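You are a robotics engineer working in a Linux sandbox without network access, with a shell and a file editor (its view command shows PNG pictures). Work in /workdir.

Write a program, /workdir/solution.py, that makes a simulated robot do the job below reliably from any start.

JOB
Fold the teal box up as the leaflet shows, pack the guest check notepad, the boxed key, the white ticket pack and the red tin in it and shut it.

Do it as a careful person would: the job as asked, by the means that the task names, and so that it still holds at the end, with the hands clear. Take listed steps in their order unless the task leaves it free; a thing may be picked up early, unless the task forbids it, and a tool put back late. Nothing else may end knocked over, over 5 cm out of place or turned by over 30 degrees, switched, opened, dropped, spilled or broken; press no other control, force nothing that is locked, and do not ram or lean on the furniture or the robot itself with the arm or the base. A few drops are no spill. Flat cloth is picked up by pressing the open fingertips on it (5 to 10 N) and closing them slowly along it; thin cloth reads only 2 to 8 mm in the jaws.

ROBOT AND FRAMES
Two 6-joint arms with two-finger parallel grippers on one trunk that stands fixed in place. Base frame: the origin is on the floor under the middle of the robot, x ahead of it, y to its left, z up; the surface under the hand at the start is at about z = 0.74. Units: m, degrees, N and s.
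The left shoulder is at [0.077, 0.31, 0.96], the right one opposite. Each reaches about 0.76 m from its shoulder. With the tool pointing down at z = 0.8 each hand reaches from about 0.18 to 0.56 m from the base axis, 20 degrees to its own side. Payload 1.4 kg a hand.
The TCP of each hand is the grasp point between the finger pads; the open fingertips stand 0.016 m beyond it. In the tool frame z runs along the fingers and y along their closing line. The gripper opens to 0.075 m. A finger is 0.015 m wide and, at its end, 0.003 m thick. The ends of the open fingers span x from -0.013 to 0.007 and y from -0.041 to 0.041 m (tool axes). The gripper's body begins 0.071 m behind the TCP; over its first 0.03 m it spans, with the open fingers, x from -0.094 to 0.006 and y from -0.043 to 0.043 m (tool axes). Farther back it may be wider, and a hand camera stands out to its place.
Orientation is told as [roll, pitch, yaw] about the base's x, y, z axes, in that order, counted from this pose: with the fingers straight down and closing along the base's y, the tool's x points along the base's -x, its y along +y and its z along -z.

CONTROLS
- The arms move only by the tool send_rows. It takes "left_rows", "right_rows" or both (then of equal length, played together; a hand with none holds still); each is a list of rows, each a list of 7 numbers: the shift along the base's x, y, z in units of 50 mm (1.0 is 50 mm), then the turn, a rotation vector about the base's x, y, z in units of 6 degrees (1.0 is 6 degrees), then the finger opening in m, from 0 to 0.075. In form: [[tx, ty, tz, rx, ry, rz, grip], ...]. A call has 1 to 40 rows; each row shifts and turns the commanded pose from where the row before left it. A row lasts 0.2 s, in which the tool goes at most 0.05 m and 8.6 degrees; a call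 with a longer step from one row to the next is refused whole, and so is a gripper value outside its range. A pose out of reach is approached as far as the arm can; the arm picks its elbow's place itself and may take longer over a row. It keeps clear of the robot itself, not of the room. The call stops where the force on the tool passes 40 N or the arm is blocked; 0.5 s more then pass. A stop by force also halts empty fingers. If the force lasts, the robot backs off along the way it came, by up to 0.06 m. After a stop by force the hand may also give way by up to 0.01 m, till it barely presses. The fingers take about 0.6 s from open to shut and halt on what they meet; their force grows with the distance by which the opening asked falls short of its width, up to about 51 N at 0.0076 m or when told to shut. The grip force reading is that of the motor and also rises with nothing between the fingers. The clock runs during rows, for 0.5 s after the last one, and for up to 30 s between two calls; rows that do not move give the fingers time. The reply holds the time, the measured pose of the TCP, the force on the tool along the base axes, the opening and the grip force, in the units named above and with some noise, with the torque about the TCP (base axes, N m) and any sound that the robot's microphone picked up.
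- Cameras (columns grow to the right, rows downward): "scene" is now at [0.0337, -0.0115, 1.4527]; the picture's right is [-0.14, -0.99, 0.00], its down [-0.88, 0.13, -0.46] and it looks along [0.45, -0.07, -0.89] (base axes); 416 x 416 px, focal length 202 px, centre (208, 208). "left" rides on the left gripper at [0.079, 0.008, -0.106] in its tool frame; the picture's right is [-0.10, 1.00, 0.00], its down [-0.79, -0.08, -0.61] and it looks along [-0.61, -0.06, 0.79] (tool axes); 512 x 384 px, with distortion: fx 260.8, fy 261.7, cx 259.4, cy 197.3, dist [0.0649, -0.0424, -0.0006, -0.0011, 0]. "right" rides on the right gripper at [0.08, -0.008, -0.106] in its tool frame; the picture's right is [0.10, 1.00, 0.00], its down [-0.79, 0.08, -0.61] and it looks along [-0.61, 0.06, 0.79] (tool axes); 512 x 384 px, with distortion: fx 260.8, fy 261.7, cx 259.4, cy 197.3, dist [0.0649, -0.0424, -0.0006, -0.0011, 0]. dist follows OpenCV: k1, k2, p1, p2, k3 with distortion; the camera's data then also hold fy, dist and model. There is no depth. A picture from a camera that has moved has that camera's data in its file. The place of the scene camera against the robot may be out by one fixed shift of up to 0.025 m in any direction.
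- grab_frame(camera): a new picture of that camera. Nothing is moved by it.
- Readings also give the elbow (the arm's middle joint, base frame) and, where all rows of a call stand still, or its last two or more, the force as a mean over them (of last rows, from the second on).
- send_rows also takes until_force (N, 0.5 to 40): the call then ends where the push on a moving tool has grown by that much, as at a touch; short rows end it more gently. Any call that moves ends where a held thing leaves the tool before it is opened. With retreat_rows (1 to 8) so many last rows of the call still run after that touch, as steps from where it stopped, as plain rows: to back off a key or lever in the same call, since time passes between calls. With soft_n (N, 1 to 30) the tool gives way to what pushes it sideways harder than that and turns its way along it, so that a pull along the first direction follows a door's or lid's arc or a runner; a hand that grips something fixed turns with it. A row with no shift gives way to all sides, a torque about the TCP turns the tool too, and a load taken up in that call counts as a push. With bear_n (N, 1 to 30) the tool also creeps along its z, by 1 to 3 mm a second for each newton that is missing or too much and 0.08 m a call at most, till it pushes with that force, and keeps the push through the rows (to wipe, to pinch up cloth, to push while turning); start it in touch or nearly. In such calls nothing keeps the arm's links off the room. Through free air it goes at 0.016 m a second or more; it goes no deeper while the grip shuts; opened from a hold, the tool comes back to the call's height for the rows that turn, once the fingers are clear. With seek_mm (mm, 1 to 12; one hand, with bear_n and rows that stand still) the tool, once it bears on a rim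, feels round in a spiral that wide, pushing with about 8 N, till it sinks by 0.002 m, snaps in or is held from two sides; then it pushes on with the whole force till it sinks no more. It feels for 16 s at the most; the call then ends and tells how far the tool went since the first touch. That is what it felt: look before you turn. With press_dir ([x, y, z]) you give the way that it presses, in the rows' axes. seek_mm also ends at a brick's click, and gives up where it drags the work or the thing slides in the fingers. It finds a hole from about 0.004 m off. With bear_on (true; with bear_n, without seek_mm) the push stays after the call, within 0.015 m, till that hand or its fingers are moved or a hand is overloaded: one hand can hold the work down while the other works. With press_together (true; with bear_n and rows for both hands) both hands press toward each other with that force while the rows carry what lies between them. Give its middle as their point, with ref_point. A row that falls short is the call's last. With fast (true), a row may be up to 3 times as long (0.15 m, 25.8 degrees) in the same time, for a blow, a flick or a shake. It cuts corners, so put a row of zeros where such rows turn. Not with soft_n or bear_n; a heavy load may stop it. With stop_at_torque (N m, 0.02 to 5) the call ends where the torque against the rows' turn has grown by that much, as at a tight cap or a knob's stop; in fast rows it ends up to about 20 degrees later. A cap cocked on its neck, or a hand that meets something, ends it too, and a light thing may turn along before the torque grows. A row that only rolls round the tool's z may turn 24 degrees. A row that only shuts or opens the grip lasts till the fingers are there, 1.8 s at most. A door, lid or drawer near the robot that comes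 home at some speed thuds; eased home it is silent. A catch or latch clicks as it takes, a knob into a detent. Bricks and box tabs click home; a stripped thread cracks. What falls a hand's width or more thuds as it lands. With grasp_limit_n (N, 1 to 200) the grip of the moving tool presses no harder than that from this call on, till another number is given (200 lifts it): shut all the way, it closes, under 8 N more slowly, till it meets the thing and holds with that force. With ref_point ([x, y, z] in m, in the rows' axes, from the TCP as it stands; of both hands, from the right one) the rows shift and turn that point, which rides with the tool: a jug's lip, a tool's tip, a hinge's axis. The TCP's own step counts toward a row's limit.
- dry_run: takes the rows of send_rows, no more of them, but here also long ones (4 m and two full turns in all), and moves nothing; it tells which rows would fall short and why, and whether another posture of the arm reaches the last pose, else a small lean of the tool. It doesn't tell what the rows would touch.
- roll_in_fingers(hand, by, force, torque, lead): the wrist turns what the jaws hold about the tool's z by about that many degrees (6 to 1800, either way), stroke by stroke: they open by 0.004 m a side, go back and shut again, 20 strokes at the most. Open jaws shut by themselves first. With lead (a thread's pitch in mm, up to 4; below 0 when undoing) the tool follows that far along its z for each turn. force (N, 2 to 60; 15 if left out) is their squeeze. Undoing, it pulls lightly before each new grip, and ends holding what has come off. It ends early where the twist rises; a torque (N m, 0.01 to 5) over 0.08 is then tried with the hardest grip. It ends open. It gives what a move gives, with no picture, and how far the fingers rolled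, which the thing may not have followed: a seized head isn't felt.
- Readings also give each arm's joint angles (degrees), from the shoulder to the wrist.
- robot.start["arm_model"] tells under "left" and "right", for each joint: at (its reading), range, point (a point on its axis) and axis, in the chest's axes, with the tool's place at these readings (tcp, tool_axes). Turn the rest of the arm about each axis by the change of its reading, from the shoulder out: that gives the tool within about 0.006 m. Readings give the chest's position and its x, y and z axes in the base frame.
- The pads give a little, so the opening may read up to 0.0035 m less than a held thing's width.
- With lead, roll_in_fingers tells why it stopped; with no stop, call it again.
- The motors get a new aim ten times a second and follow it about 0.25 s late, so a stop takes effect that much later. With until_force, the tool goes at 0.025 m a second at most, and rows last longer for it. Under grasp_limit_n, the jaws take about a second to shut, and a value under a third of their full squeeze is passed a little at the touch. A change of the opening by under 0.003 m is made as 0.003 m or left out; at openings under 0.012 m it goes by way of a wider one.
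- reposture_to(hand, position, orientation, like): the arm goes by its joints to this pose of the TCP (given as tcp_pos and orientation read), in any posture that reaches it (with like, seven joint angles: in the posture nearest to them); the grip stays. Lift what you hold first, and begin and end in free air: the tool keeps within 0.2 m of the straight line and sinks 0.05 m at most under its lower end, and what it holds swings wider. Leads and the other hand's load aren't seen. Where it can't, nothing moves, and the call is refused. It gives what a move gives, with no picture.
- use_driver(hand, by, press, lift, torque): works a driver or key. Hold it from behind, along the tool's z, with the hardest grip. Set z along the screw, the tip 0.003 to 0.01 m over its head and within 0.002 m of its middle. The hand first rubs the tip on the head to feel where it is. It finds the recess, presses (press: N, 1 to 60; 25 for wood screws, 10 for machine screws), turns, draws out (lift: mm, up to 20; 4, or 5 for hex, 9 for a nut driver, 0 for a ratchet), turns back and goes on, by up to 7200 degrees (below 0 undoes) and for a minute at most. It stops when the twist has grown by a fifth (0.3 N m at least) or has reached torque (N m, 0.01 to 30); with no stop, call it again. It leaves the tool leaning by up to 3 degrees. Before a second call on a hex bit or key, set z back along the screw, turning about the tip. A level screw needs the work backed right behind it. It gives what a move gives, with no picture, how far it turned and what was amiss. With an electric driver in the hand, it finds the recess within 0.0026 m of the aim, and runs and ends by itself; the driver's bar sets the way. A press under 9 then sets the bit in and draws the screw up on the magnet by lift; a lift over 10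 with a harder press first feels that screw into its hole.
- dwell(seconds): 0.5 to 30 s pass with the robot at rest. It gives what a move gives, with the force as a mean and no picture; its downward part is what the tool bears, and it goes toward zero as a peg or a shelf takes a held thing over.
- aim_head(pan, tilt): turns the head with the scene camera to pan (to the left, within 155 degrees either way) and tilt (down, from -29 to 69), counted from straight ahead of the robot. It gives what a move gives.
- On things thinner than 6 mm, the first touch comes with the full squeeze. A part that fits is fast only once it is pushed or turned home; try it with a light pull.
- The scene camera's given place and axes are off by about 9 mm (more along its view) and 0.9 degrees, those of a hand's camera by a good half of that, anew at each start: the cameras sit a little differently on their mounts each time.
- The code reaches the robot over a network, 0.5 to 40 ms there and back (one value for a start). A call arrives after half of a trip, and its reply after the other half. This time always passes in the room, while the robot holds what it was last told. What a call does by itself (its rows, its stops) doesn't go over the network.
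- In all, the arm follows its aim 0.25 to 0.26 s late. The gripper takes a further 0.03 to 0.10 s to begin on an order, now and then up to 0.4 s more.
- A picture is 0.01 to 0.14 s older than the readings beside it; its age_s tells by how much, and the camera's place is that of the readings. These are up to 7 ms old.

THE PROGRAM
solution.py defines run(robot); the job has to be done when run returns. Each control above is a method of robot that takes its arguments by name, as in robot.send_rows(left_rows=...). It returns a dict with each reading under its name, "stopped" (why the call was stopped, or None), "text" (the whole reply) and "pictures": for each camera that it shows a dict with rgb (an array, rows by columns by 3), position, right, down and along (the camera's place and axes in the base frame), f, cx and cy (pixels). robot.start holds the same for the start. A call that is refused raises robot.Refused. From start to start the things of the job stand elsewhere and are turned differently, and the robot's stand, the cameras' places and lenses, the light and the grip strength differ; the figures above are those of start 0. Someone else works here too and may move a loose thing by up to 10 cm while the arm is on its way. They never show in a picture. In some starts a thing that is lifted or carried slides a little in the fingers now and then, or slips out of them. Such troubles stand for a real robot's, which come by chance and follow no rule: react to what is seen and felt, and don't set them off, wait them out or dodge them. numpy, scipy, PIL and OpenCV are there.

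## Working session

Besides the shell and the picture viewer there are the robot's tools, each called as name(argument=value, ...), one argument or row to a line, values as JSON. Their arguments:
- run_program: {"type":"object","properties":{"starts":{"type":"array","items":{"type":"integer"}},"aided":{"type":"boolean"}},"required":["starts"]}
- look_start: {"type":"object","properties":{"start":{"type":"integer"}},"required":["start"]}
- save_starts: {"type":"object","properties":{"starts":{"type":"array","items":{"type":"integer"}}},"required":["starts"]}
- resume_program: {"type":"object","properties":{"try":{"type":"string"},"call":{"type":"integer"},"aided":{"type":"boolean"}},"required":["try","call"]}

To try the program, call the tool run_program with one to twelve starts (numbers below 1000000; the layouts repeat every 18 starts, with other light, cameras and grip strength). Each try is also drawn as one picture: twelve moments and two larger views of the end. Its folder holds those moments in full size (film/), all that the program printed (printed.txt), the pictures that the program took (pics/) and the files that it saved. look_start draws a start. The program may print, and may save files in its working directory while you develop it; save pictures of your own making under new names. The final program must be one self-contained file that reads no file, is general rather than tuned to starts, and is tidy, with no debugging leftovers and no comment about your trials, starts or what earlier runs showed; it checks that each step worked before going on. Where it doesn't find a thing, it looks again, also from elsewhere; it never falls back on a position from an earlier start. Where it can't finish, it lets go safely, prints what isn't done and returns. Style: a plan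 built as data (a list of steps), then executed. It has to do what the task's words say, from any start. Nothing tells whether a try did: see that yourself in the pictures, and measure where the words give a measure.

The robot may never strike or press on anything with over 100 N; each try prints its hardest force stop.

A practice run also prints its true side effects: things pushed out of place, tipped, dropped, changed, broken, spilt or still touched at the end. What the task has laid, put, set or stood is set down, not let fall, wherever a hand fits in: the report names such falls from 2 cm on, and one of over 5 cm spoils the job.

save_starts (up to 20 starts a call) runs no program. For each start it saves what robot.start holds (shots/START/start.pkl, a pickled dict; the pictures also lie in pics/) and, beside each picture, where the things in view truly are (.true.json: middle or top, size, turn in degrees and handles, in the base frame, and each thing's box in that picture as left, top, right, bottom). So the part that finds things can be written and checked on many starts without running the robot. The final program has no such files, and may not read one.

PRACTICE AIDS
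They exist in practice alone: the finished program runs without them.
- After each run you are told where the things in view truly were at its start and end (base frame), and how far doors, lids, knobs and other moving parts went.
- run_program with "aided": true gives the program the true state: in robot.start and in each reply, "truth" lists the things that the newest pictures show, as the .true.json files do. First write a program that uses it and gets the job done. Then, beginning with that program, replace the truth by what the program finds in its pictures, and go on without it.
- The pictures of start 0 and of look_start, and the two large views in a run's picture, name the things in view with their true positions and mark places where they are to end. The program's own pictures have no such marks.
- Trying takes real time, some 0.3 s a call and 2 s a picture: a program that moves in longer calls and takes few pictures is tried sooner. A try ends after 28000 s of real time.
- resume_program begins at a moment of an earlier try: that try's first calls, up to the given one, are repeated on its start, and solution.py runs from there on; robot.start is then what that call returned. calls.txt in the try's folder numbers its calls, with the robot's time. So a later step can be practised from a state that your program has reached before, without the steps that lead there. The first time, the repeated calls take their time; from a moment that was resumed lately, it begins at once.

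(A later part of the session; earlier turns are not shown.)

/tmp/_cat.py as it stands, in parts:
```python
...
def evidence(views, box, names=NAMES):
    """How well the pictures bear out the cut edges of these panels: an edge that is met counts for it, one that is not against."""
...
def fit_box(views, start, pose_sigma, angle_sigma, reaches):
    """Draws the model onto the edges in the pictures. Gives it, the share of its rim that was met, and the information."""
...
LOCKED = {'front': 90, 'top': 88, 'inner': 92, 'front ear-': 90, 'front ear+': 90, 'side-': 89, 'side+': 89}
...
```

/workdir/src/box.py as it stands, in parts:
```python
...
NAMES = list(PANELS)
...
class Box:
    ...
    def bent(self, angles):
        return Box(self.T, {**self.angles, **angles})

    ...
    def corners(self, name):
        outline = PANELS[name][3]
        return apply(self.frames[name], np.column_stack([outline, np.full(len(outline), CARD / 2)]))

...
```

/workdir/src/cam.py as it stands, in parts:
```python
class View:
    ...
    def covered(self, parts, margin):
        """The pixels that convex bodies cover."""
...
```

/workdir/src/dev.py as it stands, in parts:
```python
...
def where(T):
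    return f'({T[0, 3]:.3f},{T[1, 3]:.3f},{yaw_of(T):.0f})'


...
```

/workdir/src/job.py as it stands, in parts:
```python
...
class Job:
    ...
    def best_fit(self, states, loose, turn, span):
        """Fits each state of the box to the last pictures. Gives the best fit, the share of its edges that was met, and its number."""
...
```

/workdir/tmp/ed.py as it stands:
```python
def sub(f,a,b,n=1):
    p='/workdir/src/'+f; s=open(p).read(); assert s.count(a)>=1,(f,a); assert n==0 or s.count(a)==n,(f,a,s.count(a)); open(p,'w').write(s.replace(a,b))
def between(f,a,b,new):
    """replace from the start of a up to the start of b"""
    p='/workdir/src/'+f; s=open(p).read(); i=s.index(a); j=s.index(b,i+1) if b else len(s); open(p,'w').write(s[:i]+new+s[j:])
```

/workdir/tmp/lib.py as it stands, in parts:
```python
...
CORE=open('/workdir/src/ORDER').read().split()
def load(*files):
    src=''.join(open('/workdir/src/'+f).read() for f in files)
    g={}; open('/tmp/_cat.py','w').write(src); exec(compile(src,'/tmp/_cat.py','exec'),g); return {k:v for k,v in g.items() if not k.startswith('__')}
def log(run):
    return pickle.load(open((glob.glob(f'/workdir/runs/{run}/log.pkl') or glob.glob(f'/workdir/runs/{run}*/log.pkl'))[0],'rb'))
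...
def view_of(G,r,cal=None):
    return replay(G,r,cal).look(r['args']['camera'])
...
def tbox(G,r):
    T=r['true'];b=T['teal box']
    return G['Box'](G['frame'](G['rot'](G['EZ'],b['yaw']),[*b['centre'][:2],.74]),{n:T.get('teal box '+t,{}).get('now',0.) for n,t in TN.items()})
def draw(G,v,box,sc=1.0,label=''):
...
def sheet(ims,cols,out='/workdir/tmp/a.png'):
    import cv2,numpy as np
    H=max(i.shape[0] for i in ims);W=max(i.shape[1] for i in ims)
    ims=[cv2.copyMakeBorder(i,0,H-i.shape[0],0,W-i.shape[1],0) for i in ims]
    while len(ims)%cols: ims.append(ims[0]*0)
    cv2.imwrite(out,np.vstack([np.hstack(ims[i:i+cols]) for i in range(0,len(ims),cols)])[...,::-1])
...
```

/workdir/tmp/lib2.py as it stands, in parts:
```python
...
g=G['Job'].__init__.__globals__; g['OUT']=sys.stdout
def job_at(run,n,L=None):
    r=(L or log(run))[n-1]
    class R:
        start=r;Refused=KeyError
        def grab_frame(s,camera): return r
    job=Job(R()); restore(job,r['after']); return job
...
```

```bash
cd /workdir && cat src/fit.py | sed -n 30,157p; cat tmp/lib2.py | head -30
```

```text
    """The rim points that the picture should show: number, place, pixel, outward direction in the picture."""
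    F = np.array([box.frames[n] for n in NAMES])[RIM_PANEL]
    eye, up = view.T[:3, 3], F[:, :3, 2]
    face = np.sign(((eye - F[:, :3, 3]) * up).sum(1))[:, None]
    P = np.einsum('nij,nj->ni', F[:, :3, :3], RIM_POINT) + F[:, :3, 3] + up * (1 + face) * CARD / 2
    N = np.einsum('nij,nj->ni', F[:, :3, :3], RIM_NORMAL)
    uv = view.project(P)
    level = np.array([0] + [abs(box.angles[n]) < 12 for n in NAMES[1:]], bool)[RIM_PANEL]
    k = np.flatnonzero((sample(view.free, uv[None])[0] > 0) & (~RIM_CREASE | (level & (face[:, 0] > 0))))
    k = k[~box.hides(eye, P[k])]
    P, N, up, face, uv = P[k], N[k], up[k], face[k], uv[k]
    along = view.project(P + .001 * np.cross(N, up)) - uv
    out = np.column_stack([-along[:, 1], along[:, 0]]) / (np.linalg.norm(along, axis=1)[:, None] + 1e-9)
    cut_shows = ((eye - P) * N).sum(1)[:, None] > 0
    out *= np.sign(((view.project(P + .001 * (N - .5 * cut_shows * face * up)) - uv) * out).sum(1))[:, None]
    return k, P, uv, out


def profiles(image, uv, out, steps):
    """The picture along short lines across an edge, averaged a little along it."""
    S = uv[:, None] + out[:, None] * steps[:, None]
    along = np.column_stack([-out[:, 1], out[:, 0]])[:, None]
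    return np.mean([sample(image, S + k * along).astype(np.float32) for k in (-1.2, 0, 1.2)], 0)


def peaks(response, steps, reach):
    """For each line the offset of its best peak near the middle, and the peak's height."""
    inner = response[:, 1:-1]
    is_peak = (inner >= response[:, :-2]) & (inner >= response[:, 2:]) & (abs(steps[1:-1]) <= reach)
    j = (np.minimum(inner, 4) * is_peak * np.exp(-(steps[1:-1] / reach) ** 2)).argmax(1) + 1
    n = np.arange(len(j))
    a, b, c = response[n, j - 1], response[n, j], response[n, j + 1]
    return steps[j] + .5 * np.clip(.5 * (a - c) / (a - 2 * b + c - 1e-9), -.5, .5), b * is_peak[n, j - 1]


def rim_offsets(view, k, uv, out, reach):
    """By how many pixels the picture's edges lie outside the model's, and which were found."""
    steps = np.arange(-reach - 4, reach + 4.1, .5)
    teal, light, free = (profiles(image, uv, out, steps) for image in (view.teal, view.light, view.free))
    cut = -ndimage.gaussian_filter1d(teal, 2, order=1) / .012 * (ndimage.maximum_filter1d(teal, 11) > .22)
    crease = ndimage.gaussian_filter1d(light, 2.5, order=2) / .0012 * (ndimage.minimum_filter1d(teal, 13) > .15)
    response = np.where(RIM_CREASE[k, None], crease * (reach <= 5), cut) * (ndimage.minimum_filter1d(free, 7) > .9)
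    offset, height = peaks(response, steps, reach)
    return offset, height > 1


def evidence(views, box, names=NAMES):
    """How well the pictures bear out the cut edges of these panels: an edge that is met counts for it, one that is not against."""
    total = 0.0
    for view in views:
        k, _, uv, out = rim_in_view(view, box)
        meant = np.isin(RIM_PANEL[k], [NAMES.index(n) for n in names]) & ~RIM_CREASE[k]
        if meant.any():
            offset, found = rim_offsets(view, k[meant], uv[meant], out[meant], 2.5)
            total += np.sum(found * np.exp(-(offset / 2.5) ** 2) - .3)
    return total


def gauged(views, box, name, angles, lead):
    """The box with a crease at that one of these angles which the pictures bear out best, if it leads the present one by so much."""
    carried = [n for n in NAMES if name in carried_by(n)]
    scores = ndimage.gaussian_filter1d([evidence(views, box.bent({name: angle}), carried) for angle in angles], .7)
    return box.bent({name: angles[scores.argmax()]}) if scores.max() > max(evidence(views, box, carried) + lead, 4) else box


def twist(x):
    return frame(Rot.from_rotvec(x[3:6]).as_matrix(), x[:3])


def untwist(T):
    return np.r_[T[:3, 3], Rot.from_matrix(T[:3, :3]).as_rotvec()]


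def rim_slopes(view, box, k, P, uv, out):
    """How the rim points move across their edges with the box's pose and with each crease."""
    G = np.stack([((view.project(P + 1e-4 * e) - uv) * out).sum(1) / 1e-4 for e in np.eye(3)], 1)
    R = box.T[:3, :3]
    bends = [(np.cross(box.frames[n][:3, :3] @ PANELS[n][2], P - apply(box.frames[n], PANELS[n][1])) * G).sum(1) for n in NAMES[1:]]
    return np.hstack([G @ R, np.cross(P - box.T[:3, 3], G) @ R, np.column_stack(bends) * RIM_MOVED[k]])


def fit_box(views, start, pose_sigma, angle_sigma, reaches):
    """Draws the model onto the edges in the pictures. Gives it, the share of its rim that was met, and the information."""
    sigma = np.r_[pose_sigma[:3], np.radians(pose_sigma[3:]), np.radians([angle_sigma.get(n, .01) for n in NAMES[1:]])]
    x, box, share, info = np.zeros(len(sigma)), start, 0.0, np.zeros((len(sigma),) * 2)
    for reach in reaches:
        slopes, offsets, expected = [], [], 0
        for view in views:
            k, P, uv, out = rim_in_view(view, box)
            if len(k) > 3:
                offset, found = rim_offsets(view, k, uv, out, reach)
                slopes.append(rim_slopes(view, box, k, P, uv, out)[found])
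                offsets.append(offset[found])
                expected += np.sum(~RIM_CREASE[k] | found)
        if not slopes:
            return start, 0.0, 0 * info
        J, r, step = np.vstack(slopes), np.concatenate(offsets), 0 * x
        for scale in np.maximum(reach * np.array([.5, .3, .2, .15]), .5):
            weight = 1 / (scale ** 2 + (r - J @ step) ** 2) ** 2 * scale ** 2 / 4
            info = J.T @ (J * weight[:, None])
            step = np.linalg.solve(info + np.diag(sigma ** -2), J.T @ (weight * r) - x / sigma ** 2)
        x += step
        box = Box(start.T @ twist(x), {n: start.angles[n] + d for n, d in zip(NAMES[1:], np.degrees(x[6:]))})
        share = np.sum(abs(r - J @ step) < 1.2) / max(expected, 40)
    return box, share, info


def place_by_outline(view, box, turns, span, cell=0.004):
    """Lays the box's outline over the teal patch in the picture, as both fall on the table."""
    n, m = int((span + .42) / cell), int(.42 / cell)
    middle, eye = np.array([*box.T[:2, 3], TABLE + CARD]), view.T[:3, 3]
    steps = np.arange(-n, n + 1) * cell
    uv = view.project(grid(frame(None, middle), steps, steps))
    votes = np.clip((sample(view.teal, uv) - .2) * 10, -1, 1) * sample(view.free, uv)
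    best = (-np.inf, box)
    for turn in turns:
        turned = box.at(about(EZ, middle, turn) @ box.T)
        shape = np.zeros((2 * m + 1,) * 2, np.uint8)
        for name in NAMES:
            P = turned.corners(name) - eye
            P = eye + P * (middle[2] - eye[2]) / np.minimum(P[:, 2:], -.02) - middle
            cv2.fillConvexPoly(shape, np.round((P[:, 1::-1] / cell + m) * 8).astype(np.int32), 1, shift=3)
        match = cv2.matchTemplate(votes.astype(np.float32), shape.astype(np.float32), cv2.TM_CCORR)
        i, j = np.unravel_index(match.argmax(), match.shape)
        score = match[i, j] * cell ** 2
        if score > best[0]:
            best = (score, box.at(shifted(turned.T, np.array([i + m - n, j + m - n, 0]) * cell)))
    return best[1], best[0]
import sys,os; sys.path.insert(0,'/workdir/tmp')
from lib import *
import numpy as np
os.chdir('/tmp'); G=load(*CORE,'dev.py'); os.chdir('/workdir'); globals().update(G)
g=G['Job'].__init__.__globals__; g['OUT']=sys.stdout
def job_at(run,n,L=None):
    r=(L or log(run))[n-1]
    class R:
        start=r;Refused=KeyError
        def grab_frame(s,camera): return r
    job=Job(R()); restore(job,r['after']); return job
def worth_map(job,*needs,yaws=range(-30,61,15)):
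    origin=inv(job.box.T); needs=[[w for w in n if w.room>0] for n in needs]
    xs=np.arange(.28,.56,.02); ys=np.arange(-.46,-.15,.04)
    print('     '+' | '.join(f'yaw {y:<4d}'.ljust(3*len(ys)-1) for y in yaws))
    for x in xs[::-1]:
        row=[]
        for yaw in yaws:
            P=np.array([level(x,y,yaw) for y in ys]); m=np.min([np.max([job.merit(w,P@origin) for w in n],0) for n in needs],0)
            row.append(' '.join(' .' if v<-50 else f'{max(v,-9):2.0f}' for v in m))
        print(f'{x:.2f} '+' | '.join(row))
```

```bash
cd /workdir && cat > tmp/x.py <<'E'
from lib2 import *
L=log('086_start1016')
job=job_at('086_start1016',371,L)
G0=load(*CORE)
ims=[]
for calls in ((372,373),(431,432)):
    views=[view_of(G,L[c-1]) for c in calls]
    b=job.box.bent(LOCKED)
    for loose in (('front','top','inner'),tuple(LOCKED)):
      sigma={n: 8 if n in loose else 3 if abs(a)>3 else .5 for n,a in b.angles.items()}
      for reaches in ((20,14,10,7,5,4,3,3),(7,5,4,3,3)):
        f,share,_=fit_box(views,b,(.015,.015,.0015,.4,.4,5),sigma,reaches)
        print(calls,len(loose),reaches[0],round(share,2),round(evidence(views,f)),where(f.T),{n:round(a) for n,a in f.angles.items() if abs(a)>3})
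        if len(loose)==3: ims.append(draw(G,views[1],f,.75,str(reaches[0])))
sheet(ims,4)
E
cd tmp && python3 x.py
```

```text
(372, 373) 3 20 0.76 141 (0.385,-0.360,-15) {'front': 91, 'top': 89, 'inner': 93, 'side-': 89, 'front ear-': 90, 'back ear-': 90, 'side+': 91, 'front ear+': 90, 'back ear+': 89}
(372, 373) 3 7 0.76 147 (0.385,-0.360,-15) {'front': 92, 'top': 89, 'inner': 93, 'side-': 89, 'front ear-': 90, 'back ear-': 90, 'side+': 91, 'front ear+': 90, 'back ear+': 89}
(372, 373) 7 20 0.77 156 (0.385,-0.361,-15) {'front': 90, 'top': 89, 'inner': 93, 'side-': 89, 'front ear-': 85, 'back ear-': 90, 'side+': 93, 'front ear+': 84, 'back ear+': 89}
(372, 373) 7 7 0.77 147 (0.385,-0.360,-15) {'front': 90, 'top': 89, 'inner': 93, 'side-': 89, 'front ear-': 85, 'back ear-': 90, 'side+': 93, 'front ear+': 90, 'back ear+': 89}
(431, 432) 3 20 0.76 154 (0.385,-0.359,-15) {'front': 91, 'top': 89, 'inner': 93, 'side-': 89, 'front ear-': 90, 'back ear-': 90, 'side+': 92, 'front ear+': 90, 'back ear+': 90}
(431, 432) 3 7 0.76 155 (0.385,-0.359,-15) {'front': 91, 'top': 89, 'inner': 93, 'side-': 89, 'front ear-': 90, 'back ear-': 90, 'side+': 92, 'front ear+': 90, 'back ear+': 90}
(431, 432) 7 20 0.8 164 (0.385,-0.359,-15) {'front': 92, 'top': 86, 'inner': 90, 'side-': 89, 'front ear-': 85, 'back ear-': 90, 'side+': 93, 'front ear+': 90, 'back ear+': 89}
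(431, 432) 7 7 0.78 168 (0.386,-0.359,-15) {'front': 91, 'top': 89, 'inner': 93, 'side-': 89, 'front ear-': 85, 'back ear-': 90, 'side+': 93, 'front ear+': 90, 'back ear+': 89}
```

View /workdir/tmp/a.png

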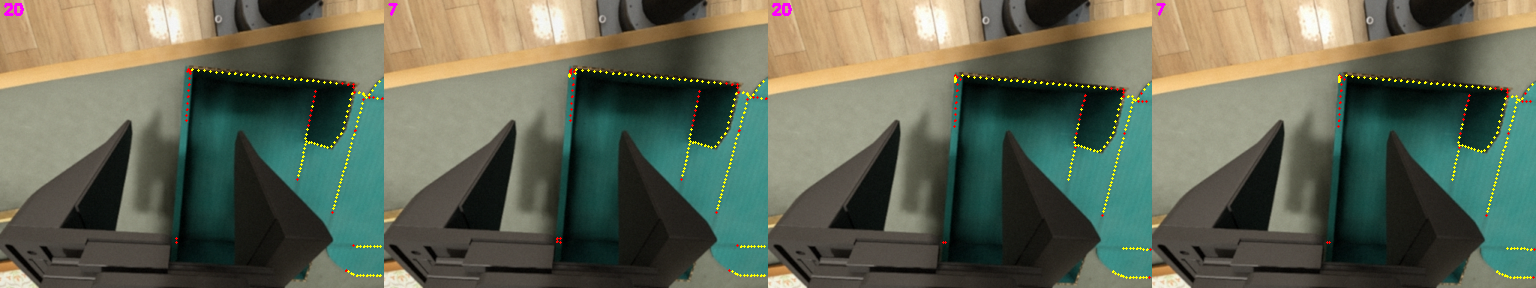

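```bash
cd /workdir && python3 - <<'E'
import sys; sys.path.insert(0,'tmp')
from ed import *
sub('fit.py',"def gauged(",'''def overlap(views, box):
    """How well the box's silhouette lies on teal in the pictures, in square centimetres for it less those against."""
    total = 0.0
    for view in views:
        votes = np.clip((view.teal - .2) * 10, -1, 1) * view.free * view.covered([box.corners(n) for n in NAMES], 0)
        total += votes.sum() * (100 * np.linalg.norm((view.T - box.T)[:3, 3]) / view.f[0]) ** 2
    return total


def gauged(''')
E
grep -n "polylines" src/cam.py; cat > tmp/obs.py <<'E'
from lib2 import *
import pickle
out=[]
for run in sys.argv[2:]:
    L=log(run)
    for k,r in enumerate(L):
        if r['control']=='grab_frame' and r['args']['camera']=='scene' and 'observe' in r['stack'][:4] and L[k-1].get('after') and L[k-1]['after']['doubts']:
            job=job_at(run,k,L)
            recs=[r]+([L[k+1]] if k+1<len(L) and L[k+1]['control']=='grab_frame' and 'observe' in L[k+1]['stack'][:4] and L[k+1]['args']['camera']!='scene' else [])
            views=job.views=[view_of(G,x) for x in recs]
            got={}
            g['note']=lambda kind,job,cams,fits,best: got.update(fits=fits,best=best)
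            loose=set().union(*job.doubts)
            job.best_fit([job.box.bent(a) for a in ({},*job.doubts)],loose,12,.05)
            t=tbox(G,recs[-1]) if recs[-1]['true'] else None
            out.append(dict(run=run,k=k+1,loose=loose,stack=r['stack'],true=t and {n:t.angles[n] for n in loose},
                 fits=[({n:b.angles[n] for n in loose},s,evidence(views,b),overlap(views,b)) for b,s in got['fits']]))
    pickle.dump(out,open(sys.argv[1],'wb'))
E
cd tmp && (time python3 obs.py /tmp/o1.pkl 086_start1016 079_start62 079_start27 077_start42 > /tmp/o1.txt 2>&1 & time python3 obs.py /tmp/o2.pkl 079_start43 078_start63 080_start27 088_start1011 077_start51 > /tmp/o2.txt 2>&1; wait); tail -3 /tmp/o1.txt /tmp/o2.txt
```

```text
44:                cv2.polylines(mask, [hull], True, 1, 2 * margin)
real	1m8.703s
user	1m6.852s
sys	0m0.459s

real	1m25.952s
user	2m31.094s
sys	0m1.086s
tail: option used in invalid context -- 3
```

```bash
cd /workdir && cat /tmp/o1.txt | tail -5; cat /tmp/o2.txt | tail -5; ls -la /tmp/o1.pkl /tmp/o2.pkl; wc -l src/*.py; cat tmp/obs.py
```

```text
-rw-r--r-- 1 agent agent 34414 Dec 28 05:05 /tmp/o1.pkl
-rw-r--r-- 1 agent agent 38573 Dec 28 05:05 /tmp/o2.pkl
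    88 src/body.py
    80 src/box.py
   105 src/calib.py
    56 src/cam.py
   174 src/dev.py
    31 src/e_drag.py
    32 src/e_dry.py
    18 src/e_push.py
    12 src/e_rows.py
     4 src/e_survey.py
   166 src/fit.py
   479 src/fold.py
   285 src/job.py
   141 src/kin.py
   334 src/pack.py
    79 src/plan.py
   187 src/rig.py
   151 src/shut.py
   153 src/table.py
  2575 total
from lib2 import *
import pickle
out=[]
for run in sys.argv[2:]:
    L=log(run)
    for k,r in enumerate(L):
        if r['control']=='grab_frame' and r['args']['camera']=='scene' and 'observe' in r['stack'][:4] and L[k-1].get('after') and L[k-1]['after']['doubts']:
            job=job_at(run,k,L)
            recs=[r]+([L[k+1]] if k+1<len(L) and L[k+1]['control']=='grab_frame' and 'observe' in L[k+1]['stack'][:4] and L[k+1]['args']['camera']!='scene' else [])
            views=job.views=[view_of(G,x) for x in recs]
            got={}
            g['note']=lambda kind,job,cams,fits,best: got.update(fits=fits,best=best)
            loose=set().union(*job.doubts)
            job.best_fit([job.box.bent(a) for a in ({},*job.doubts)],loose,12,.05)
            t=tbox(G,recs[-1]) if recs[-1]['true'] else None
            out.append(dict(run=run,k=k+1,loose=loose,stack=r['stack'],true=t and {n:t.angles[n] for n in loose},
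                 fits=[({n:b.angles[n] for n in loose},s,evidence(views,b),overlap(views,b)) for b,s in got['fits']]))
    pickle.dump(out,open(sys.argv[1],'wb'))
```

```bash
cd /workdir && cat src/fit.py src/job.py
```

```text
def _rim():
    """Points along the outlines of the panels: panel, place, outward normal, and whether it is a crease."""
    rows = []
    for k, (name, (_, _, _, outline)) in enumerate(PANELS.items()):
        for a, b in zip(outline, np.roll(outline, -1, 0)):
            count = int(np.linalg.norm(b - a) / .005)
            normal = unit([b[1] - a[1], a[0] - b[0]])
            normal *= np.sign(np.dot(a - outline.mean(0), normal))
            for p in a + np.outer((np.arange(count) + .5) / max(count, 1), b - a):
                beyond = [n for n in NAMES if depth_inside(PANELS[n][3], p + normal * .0005) > 0]
                if not beyond or beyond[0] == PANELS[name][0]:
                    rows.append((k, [*p, 0], [*normal, 0], bool(beyond)))
    return [np.array(column) for column in zip(*rows)]


RIM_PANEL, RIM_POINT, RIM_NORMAL, RIM_CREASE = _rim()
RIM_MOVED = np.array([[n in carried_by(name) for n in NAMES[1:]] for name in NAMES])[RIM_PANEL]


def rim_points(box, names=NAMES, above=-1.0):
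    """Where the rims of these panels are, as far as they are higher over the table than that."""
    F = np.array([box.frames[n] for n in NAMES])[RIM_PANEL]
    P = np.einsum('nij,nj->ni', F[:, :3, :3], RIM_POINT) + F[:, :3, 3]
    return P[np.isin(RIM_PANEL, [NAMES.index(n) for n in names]) & (P[:, 2] > TABLE + above)]


def rim_in_view(view, box):
    """The rim points that the picture should show: number, place, pixel, outward direction in the picture."""
    F = np.array([box.frames[n] for n in NAMES])[RIM_PANEL]
    eye, up = view.T[:3, 3], F[:, :3, 2]
    face = np.sign(((eye - F[:, :3, 3]) * up).sum(1))[:, None]
    P = np.einsum('nij,nj->ni', F[:, :3, :3], RIM_POINT) + F[:, :3, 3] + up * (1 + face) * CARD / 2
    N = np.einsum('nij,nj->ni', F[:, :3, :3], RIM_NORMAL)
    uv = view.project(P)
    level = np.array([0] + [abs(box.angles[n]) < 12 for n in NAMES[1:]], bool)[RIM_PANEL]
    k = np.flatnonzero((sample(view.free, uv[None])[0] > 0) & (~RIM_CREASE | (level & (face[:, 0] > 0))))
    k = k[~box.hides(eye, P[k])]
    P, N, up, face, uv = P[k], N[k], up[k], face[k], uv[k]
    along = view.project(P + .001 * np.cross(N, up)) - uv
    out = np.column_stack([-along[:, 1], along[:, 0]]) / (np.linalg.norm(along, axis=1)[:, None] + 1e-9)
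    cut_shows = ((eye - P) * N).sum(1)[:, None] > 0
    out *= np.sign(((view.project(P + .001 * (N - .5 * cut_shows * face * up)) - uv) * out).sum(1))[:, None]
    return k, P, uv, out


def profiles(image, uv, out, steps):
    """The picture along short lines across an edge, averaged a little along it."""
    S = uv[:, None] + out[:, None] * steps[:, None]
    along = np.column_stack([-out[:, 1], out[:, 0]])[:, None]
    return np.mean([sample(image, S + k * along).astype(np.float32) for k in (-1.2, 0, 1.2)], 0)


def peaks(response, steps, reach):
    """For each line the offset of its best peak near the middle, and the peak's height."""
    inner = response[:, 1:-1]
    is_peak = (inner >= response[:, :-2]) & (inner >= response[:, 2:]) & (abs(steps[1:-1]) <= reach)
    j = (np.minimum(inner, 4) * is_peak * np.exp(-(steps[1:-1] / reach) ** 2)).argmax(1) + 1
    n = np.arange(len(j))
    a, b, c = response[n, j - 1], response[n, j], response[n, j + 1]
    return steps[j] + .5 * np.clip(.5 * (a - c) / (a - 2 * b + c - 1e-9), -.5, .5), b * is_peak[n, j - 1]


def rim_offsets(view, k, uv, out, reach):
    """By how many pixels the picture's edges lie outside the model's, and which were found."""
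    steps = np.arange(-reach - 4, reach + 4.1, .5)
    teal, light, free = (profiles(image, uv, out, steps) for image in (view.teal, view.light, view.free))
    cut = -ndimage.gaussian_filter1d(teal, 2, order=1) / .012 * (ndimage.maximum_filter1d(teal, 11) > .22)
    crease = ndimage.gaussian_filter1d(light, 2.5, order=2) / .0012 * (ndimage.minimum_filter1d(teal, 13) > .15)
    response = np.where(RIM_CREASE[k, None], crease * (reach <= 5), cut) * (ndimage.minimum_filter1d(free, 7) > .9)
    offset, height = peaks(response, steps, reach)
    return offset, height > 1


def evidence(views, box, names=NAMES):
    """How well the pictures bear out the cut edges of these panels: an edge that is met counts for it, one that is not against."""
    total = 0.0
    for view in views:
        k, _, uv, out = rim_in_view(view, box)
        meant = np.isin(RIM_PANEL[k], [NAMES.index(n) for n in names]) & ~RIM_CREASE[k]
        if meant.any():
            offset, found = rim_offsets(view, k[meant], uv[meant], out[meant], 2.5)
            total += np.sum(found * np.exp(-(offset / 2.5) ** 2) - .3)
    return total


def overlap(views, box):
    """How well the box's silhouette lies on teal in the pictures, in square centimetres for it less those against."""
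    total = 0.0
    for view in views:
        votes = np.clip((view.teal - .2) * 10, -1, 1) * view.free * view.covered([box.corners(n) for n in NAMES], 0)
        total += votes.sum() * (100 * np.linalg.norm((view.T - box.T)[:3, 3]) / view.f[0]) ** 2
    return total


def gauged(views, box, name, angles, lead):
    """The box with a crease at that one of these angles which the pictures bear out best, if it leads the present one by so much."""
    carried = [n for n in NAMES if name in carried_by(n)]
    scores = ndimage.gaussian_filter1d([evidence(views, box.bent({name: angle}), carried) for angle in angles], .7)
    return box.bent({name: angles[scores.argmax()]}) if scores.max() > max(evidence(views, box, carried) + lead, 4) else box


def twist(x):
    return frame(Rot.from_rotvec(x[3:6]).as_matrix(), x[:3])


def untwist(T):
    return np.r_[T[:3, 3], Rot.from_matrix(T[:3, :3]).as_rotvec()]


def rim_slopes(view, box, k, P, uv, out):
    """How the rim points move across their edges with the box's pose and with each crease."""
    G = np.stack([((view.project(P + 1e-4 * e) - uv) * out).sum(1) / 1e-4 for e in np.eye(3)], 1)
    R = box.T[:3, :3]
    bends = [(np.cross(box.frames[n][:3, :3] @ PANELS[n][2], P - apply(box.frames[n], PANELS[n][1])) * G).sum(1) for n in NAMES[1:]]
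    return np.hstack([G @ R, np.cross(P - box.T[:3, 3], G) @ R, np.column_stack(bends) * RIM_MOVED[k]])


def fit_box(views, start, pose_sigma, angle_sigma, reaches):
    """Draws the model onto the edges in the pictures. Gives it, the share of its rim that was met, and the information."""
    sigma = np.r_[pose_sigma[:3], np.radians(pose_sigma[3:]), np.radians([angle_sigma.get(n, .01) for n in NAMES[1:]])]
    x, box, share, info = np.zeros(len(sigma)), start, 0.0, np.zeros((len(sigma),) * 2)
    for reach in reaches:
        slopes, offsets, expected = [], [], 0
        for view in views:
            k, P, uv, out = rim_in_view(view, box)
            if len(k) > 3:
                offset, found = rim_offsets(view, k, uv, out, reach)
                slopes.append(rim_slopes(view, box, k, P, uv, out)[found])
                offsets.append(offset[found])
                expected += np.sum(~RIM_CREASE[k] | found)
        if not slopes:
            return start, 0.0, 0 * info
        J, r, step = np.vstack(slopes), np.concatenate(offsets), 0 * x
        for scale in np.maximum(reach * np.array([.5, .3, .2, .15]), .5):
            weight = 1 / (scale ** 2 + (r - J @ step) ** 2) ** 2 * scale ** 2 / 4
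            info = J.T @ (J * weight[:, None])
            step = np.linalg.solve(info + np.diag(sigma ** -2), J.T @ (weight * r) - x / sigma ** 2)
        x += step
        box = Box(start.T @ twist(x), {n: start.angles[n] + d for n, d in zip(NAMES[1:], np.degrees(x[6:]))})
        share = np.sum(abs(r - J @ step) < 1.2) / max(expected, 40)
    return box, share, info


def place_by_outline(view, box, turns, span, cell=0.004):
    """Lays the box's outline over the teal patch in the picture, as both fall on the table."""
    n, m = int((span + .42) / cell), int(.42 / cell)
    middle, eye = np.array([*box.T[:2, 3], TABLE + CARD]), view.T[:3, 3]
    steps = np.arange(-n, n + 1) * cell
    uv = view.project(grid(frame(None, middle), steps, steps))
    votes = np.clip((sample(view.teal, uv) - .2) * 10, -1, 1) * sample(view.free, uv)
    best = (-np.inf, box)
    for turn in turns:
        turned = box.at(about(EZ, middle, turn) @ box.T)
        shape = np.zeros((2 * m + 1,) * 2, np.uint8)
        for name in NAMES:
            P = turned.corners(name) - eye
            P = eye + P * (middle[2] - eye[2]) / np.minimum(P[:, 2:], -.02) - middle
            cv2.fillConvexPoly(shape, np.round((P[:, 1::-1] / cell + m) * 8).astype(np.int32), 1, shift=3)
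        match = cv2.matchTemplate(votes.astype(np.float32), shape.astype(np.float32), cv2.TM_CCORR)
        i, j = np.unravel_index(match.argmax(), match.shape)
        score = match[i, j] * cell ** 2
        if score > best[0]:
            best = (score, box.at(shifted(turned.T, np.array([i + m - n, j + m - n, 0]) * cell)))
    return best[1], best[0]


HERE = np.eye(4)[None]
SPAN = {'side': WALL, 'front': WALL, 'inner': INNER_Y - INNER_END, 'wing': WING_X - LID_X, 'flap': FLAP_END - LID_END}


def crease_frame(box, name, along=0.0):
    """Axes on a crease: x the way its panel points when flat, y along the crease, z off the panel it hangs on."""
    parent, point, axis, _ = PANELS[name]
    return box.frames[parent] @ frame(np.column_stack([np.cross(EZ, axis), -axis, EZ]), point + along * np.abs(axis))


def polar(radius, degrees):
    return radius * np.array([np.cos(np.radians(degrees)), np.sin(np.radians(degrees))])


class Stance:
    """The right hand over a crease, its jaws closing across it. Places are (outward, up) from the crease;
    side tells how far outward of the jaws' middle the fingertip lies that is meant."""

    def __init__(self, box, name, along, slant, flip):
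        self.name, self.along, self.slant, self.flip = name, along, slant, flip
        self.length = SPAN[name.rstrip('+-')]
        self.anchor(box)

    def anchor(self, box):
        self.K = crease_frame(box, self.name, self.along)

    def point(self, place):
        return apply(self.K, [place[0], 0, place[1]])

    def pose(self, lean, place, side=0.0):
        R = self.K[:3, :3] @ rot(EY, -lean) @ rot(EX, self.slant) @ axes(-EZ, self.flip * EY)
        return tip_pose(R, self.point(place), self.flip * side)

    def pressing(self, force, lean, place, side=0.0, spot=None):
        outward, up = (0, -force) if np.isscalar(force) else force
        spot = (0, self.flip * side, TIP) if spot is None else spot
        return loaded('right', self.pose(lean, place, side), self.K[:3, :3] @ [outward, 0, up], spot)

    def spanning(self, inner, outer):
        """Lean, place and opening that put the two fingertips at these places."""
        apart = np.subtract(outer, inner)
        return np.degrees(np.arctan2(apart[1], apart[0])), inner + apart / 2, min(np.linalg.norm(apart), OPEN)

    def tip(self, rig, side=0.0):
        return apply(inv(self.K) @ rig.pose('right'), [0, self.flip * side, TIP])[::2]

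    def lean(self, rig):
        return self.spanning(self.tip(rig), self.tip(rig, .01))[0]


class Way:
    """One way of doing something: the hand, the poses that decide it, how awkward it is, how far the hand keeps off
    the card, the points that it presses on, of which the first has to have the table under it, and how hard it presses."""

    def __init__(self, how, hand, poses, cost=0.0, room=np.inf, rests=(), force=0.0):
        self.how, self.hand, self.cost, self.room, self.force = how, hand, cost, room, force
        self.poses, self.rests = np.array(poses), np.array(rests)


class Job:
    """The robot, and what it knows of the box and the things."""

    def __init__(self, robot):
        self.rig = Rig(robot)
        self.box, self.doubts, self.views, self.measured = None, (), [], {}
        self.mats, self.things, self.missed, self.dragged, self.brought = {}, {}, {}, [], set()

    def right(self, path=(), gap=None, **options):
        """A move of the right hand alone."""
        return self.rig.move({'right': path} if len(path) else {}, None if gap is None else {'right': gap}, **options)

    def holds_card(self, least=.0005, most=.004):
        return least < self.rig.gap('right') < most

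    def expect(self, angles, *doubts):
        """Notes how the creases should stand after what comes next, and how they may stand instead."""
        self.box, self.doubts = self.box.bent(angles), doubts

    def shift_box(self, T):
        """Notes a new place of the box, and so of what is in it."""
        move = T @ inv(self.box.T)
        self.things = {name: move @ place if inside(self.box, place) else place for name, place in self.things.items()}
        self.box = self.box.at(T)

    def observe(self, *cameras):
        """Finds the box again from the head and from these hands, and settles the doubts about its creases.
        If it is not as expected, it is sought farther off, and then with every crease in doubt."""
        views = self.views = [self.rig.look(camera) for camera in ('scene', *cameras)]
        for turn, span in ((12, .05), (45, .15)):
            loose = set().union(*self.doubts)
            box, share, best = self.best_fit([self.box.bent(angles) for angles in ({}, *self.doubts)], loose, turn, span)
            if share > .42:
                break
        else:
            for name in NAMES[1:]:
                box = gauged(views, box, name, np.arange(0, 100, 6), 8)
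            loose = {name for name in NAMES[1:] if abs(box.angles[name] - self.box.angles[name]) > 8}
            box, share, best = self.best_fit([box], loose, 12, .05)
            if share < .42:
                raise Failed('the box does not look as it should')
        seen = {n: box.angles[n] for n in loose if best or abs(box.angles[n] - self.box.angles[n]) > 8}
        if cameras:
            self.doubts = ()
        elif seen:
            self.doubts = (*self.doubts, {n: self.box.angles[n] for n in seen})
        self.box, self.measured = self.box.bent(seen), box.angles
        self.shift_box(level(*box.T[:2, 3], yaw_of(box.T)))

    def best_fit(self, states, loose, turn, span):
        """Fits each state of the box to the last pictures. Gives the best fit, the share of its edges that was met, and its number."""
        sigma = {n: 8 if n in loose else 3 if abs(angle) > 3 else .5 for n, angle in self.box.angles.items()}

        def fitted(start):
            return fit_box(self.views, start, (.015, .015, .0015, .4, .4, 5), sigma, (20, 14, 10, 7, 5, 4, 3, 3))[:2]

        outlined = [place_by_outline(self.views[0], state, range(-turn, turn + 1, 3), span)[0] for state in states]
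        found = [max(fitted(state), fitted(other), key=lambda fit: fit[1]) for state, other in zip(states, outlined)]
        near = max(found, key=lambda fit: fit[1])[0]
        fits = [max(fit, fitted(state.at(near.T)), key=lambda fit: fit[1]) for state, fit in zip(states, found)]
        best = int(np.argmax([evidence(self.views, box) + 10 * (k == 0) for k, (box, _) in enumerate(fits)]))
        note('observe', self, [view.camera for view in self.views[1:]], fits, best)
        return *fits[best], best

    def merit(self, way, moves=HERE):
        """How good a way is after each of these moves of what it works on. It is far below zero where it cannot be done."""
        poses = moves[:, None] @ way.poses
        room, cost = np.minimum(self.rig.room(way.hand, poses, 2.2 * way.force).min(1), way.room), way.cost
        if len(way.rests):
            rests = apply_all(moves, way.rests)
            inset = 1000 * self.rig.table.inset(rests)
            room, cost = np.minimum(room, inset[:, 0]), cost + 4 * (inset.min(1) < 0) + 8 * (self.off_things(rests).min(1) < .02)
        stretch = np.maximum(60 - inverse(way.hand, poses)[..., 2].min(1), 0)
        return np.minimum(room, 12) - cost - stretch / 5 - 100 * (room < 0)

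    def best(self, ways, what):
        way = max(ways, key=lambda way: self.merit(way)[0], default=None)
        note('choose', self, what, way)
        if way is None or self.merit(way)[0] < -50:
            raise Failed(f'no hand gets at {what}')
        return way

    def choose(self, ways, what):
        return self.best(ways, what).how

    def places(self, yaws):
        """Places for the box on the free part of the table."""
        front = self.rig.table.front
        places = np.array([level(x, y, yaw) for x in np.arange(front + .06, front + .28, .015)
                           for y in np.arange(-.46, -.15, .02) for yaw in yaws])
        return places[self.lying_room(places) > 0]

    def rims_at(self, places):
        return apply_all(places @ inv(self.box.T), rim_points(self.box)[::3])

    def lying_room(self, places):
        """By how many millimetres the box would keep off the obstacles at these places, and far enough on the table.
        With its lid in the air it rests on the back of its floor alone, which then may hardly jut over the edge."""
        table, jut = self.rig.table, .04 if self.box.angles['back'] < 10 else .01
        floor = apply_all(places @ inv(self.box.T), self.box.corners('floor'))
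        return 1000 * np.min([table.clearance(self.rims_at(places)).min(1) - .008, table.inset(floor).min(1) + jut, self.off_beam(places)], 0)

    def off_beam(self, places):
        """How far what stands up of the box would keep from the beam that carries the arms."""
        rims = self.rims_at(places)
        return np.where(rims[..., 2] > TABLE + .025, rims[..., 0] - BEAM[:, 0].max() - .015, 1).min(1)

    def loose_things(self):
        """The things that are not in the box."""
        return {name: T for name, T in self.things.items() if not inside(self.box, T)}

    def off_things(self, points):
        """How far points keep from the loose things."""
        table = self.rig.table
        return table.read(table.distance([footprint(name, T) for name, T in self.loose_things().items()]), points)


def slide_path(start, goal):
    """The box's places on a straight slide. It turns so that its lid never points away from the robot."""
    first, last = ((yaw_of(T) + 80) % 360 - 80 for T in (start, goal))
    count = int(max(abs(last - first) / 8, np.linalg.norm(goal[:3, 3] - start[:3, 3]) / .03)) + 2
    return np.array([level(x, y, yaw) for x, y, yaw in np.linspace([*start[:2, 3], first], [*goal[:2, 3], last], count)])


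@functools.lru_cache(1)
def raised_lid(box):
    return rim_points(box, ('lid', 'flap', 'wing-', 'wing+'), .06)


def handle_ways(box, sides=SIDES):
    """A side wall is held leaning out a little: pushed in, it would stay so and be in the way of the lid's wing."""
    for name, slant, flip in itertools.product(sides, (0, 15, -15), (1, -1)):
        if box.angles[name] > 60:
            s = Stance(box, name, 0, slant, flip)
            poses = [s.pose(-2.5, (.001, up)) for up in (.03, .11)]
            yield Way(s, 'right', poses, abs(slant) / 5, clear_of(raised_lid(box), poses, .056))


def slide(job, goal, sides=SIDES):
    """Takes the box by a side wall and slides it to a place, or as far toward it as one grip allows."""
    rig, path = job.rig, slide_path(job.box.T, goal)
    rig.park('left')
    clear_away(job, path)
    moves = path @ inv(job.box.T)
    merits = {way: np.minimum.accumulate(job.merit(way, moves)) for way in handle_ways(job.box, sides)}
    count = max((np.sum(merit > -50) for merit in merits.values()), default=0)
    if count < 2 and job.brought:
        raise Failed('no hand gets at a side wall')
    if count < 2:
        return nudge(job, (goal - job.box.T)[:3, 3])
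    way = max(merits, key=lambda way: merits[way][count - 1])
    note('slide', job, way, path[count - 1])
    rig.travel({'right': way.poses[1]}, grip={'right': .056}, height=TABLE + .19, rest=1)
    job.observe('right')
    way.how.anchor(job.box)
    job.right([way.how.pose(-2.5, (.001, .03))], step=.025, rest=1)
    job.right(gap=0, grasp_limit_n=200, rest=2)
    if not job.holds_card():
        raise Failed('the side wall is not between the fingers')
    job.right(moves[1:count] @ way.poses[0], step=.015, turn=4, rest=2)
    job.shift_box(path[count - 1])
    rig.make_up('right', moves[count - 1] @ way.poses[0])
    job.right(gap=.035, rest=1)
    job.right([moves[count - 1] @ way.poses[1]], rest=2)
    job.observe('right')


def nudge(job, shift):
    """Shifts a box that has no wall to take it by, with the fingertips pressed on its floor."""
    rig, ways = job.rig, []
    for x, y, spin in itertools.product((0, -.04, .04, -.07, .07), (0, -.04, .04), (0, 90, -90)):
        point = apply(job.box.T, [x, y, CARD])
        T = tip_pose(leaning('right', point, 0, 0, spin), point)
        ways.append(Way(T, 'right', [T, shifted(T, shift), shifted(T, .07 * EZ)], 50 * np.hypot(x, y),
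                        clear_of(rim_points(job.box, above=.008), [T], .03), [point], 12))
    T = job.choose(ways, 'the box to shift it')
    note('nudge', job, shift)
    rig.travel({'right': shifted(T, .015 * EZ)}, grip={'right': .03})
    job.right([T], step=.006)
    job.right([loaded('right', T, -9 * EZ)], step=.015, rest=1)
    job.right([loaded('right', shifted(T, share * shift), 4 * unit(shift) - 9 * EZ) for share in np.linspace(0, 1, 6)], step=.012, rest=2)
    job.shift_box(shifted(job.box.T, (rig.pose('right') - T)[:3, 3] * (1, 1, 0)))
    job.right([shifted(rig.pose('right'), z * EZ) for z in (0, .07)], rest=1)
    job.observe('right')


def arrange(job, *needs, aside=0):
    """Sees to it that the box lies where each need, a list of ways, can be met well, with no thing in the way.
    Aside tells how much it counts that the box leaves the table between the arms free."""
    origin, needs = inv(job.box.T), [[way for way in need if way.room > 0] for need in needs]
    if not all(needs):
        raise Failed('the card leaves the hand no room')

    def worth(places):
        merit = np.min([np.max([job.merit(way, places @ origin) for way in need], 0) for need in needs], 0)
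        rims = job.rims_at(places)
        hindrance = 5 * (job.off_things(rims).min(1) < .015) + aside * np.maximum(rims[..., 1].max(1) + .15, 0)
        return np.minimum(merit, 9) + np.clip(job.lying_room(places), -20, 15) / 5 - hindrance - 50 * (job.off_beam(places) < -.01)

    has_handle = any(handle_ways(job.box))
    if worth(job.box.T[None]) < (9 if has_handle else -5):
        places = job.places(range(-30, 46, 5) if has_handle else [yaw_of(job.box.T)])
        worths = worth(places)
        for least in (2.5, 5, 7, 9, 12):
            moves = inv(job.box.T) @ places
            effort = 8 * np.linalg.norm(moves[:, :2, 3], axis=1) + np.arccos(np.clip(moves[:, 0, 0], -1, 1))
            gains = worths - worth(job.box.T[None]) - effort
            note('arrange', job, worth(job.box.T[None]), worths, gains, places)
            if gains.max(initial=0) < least:
                break
            slide(job, places[gains.argmax()])
    clear_away(job, [job.box.T])


def turn_lid_left(job):
    """A box that lies with its lid to the right is first turned crosswise, with the lid toward the robot."""
    for _ in range(3):
        if abs(yaw_of(job.box.T)) < 105:
            return
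        places = job.places([90])
        rooms = [min(job.lying_room(slide_path(job.box.T, place)[2:]).min(), 15) for place in places]
        inset = job.rig.table.inset(places[:, :3, 3])
        slide(job, places[np.argmax(rooms - 100 * abs(inset - .14) - 40 * abs(places[:, 1, 3] + .28))])
    raise Failed('the box would not turn round')
```

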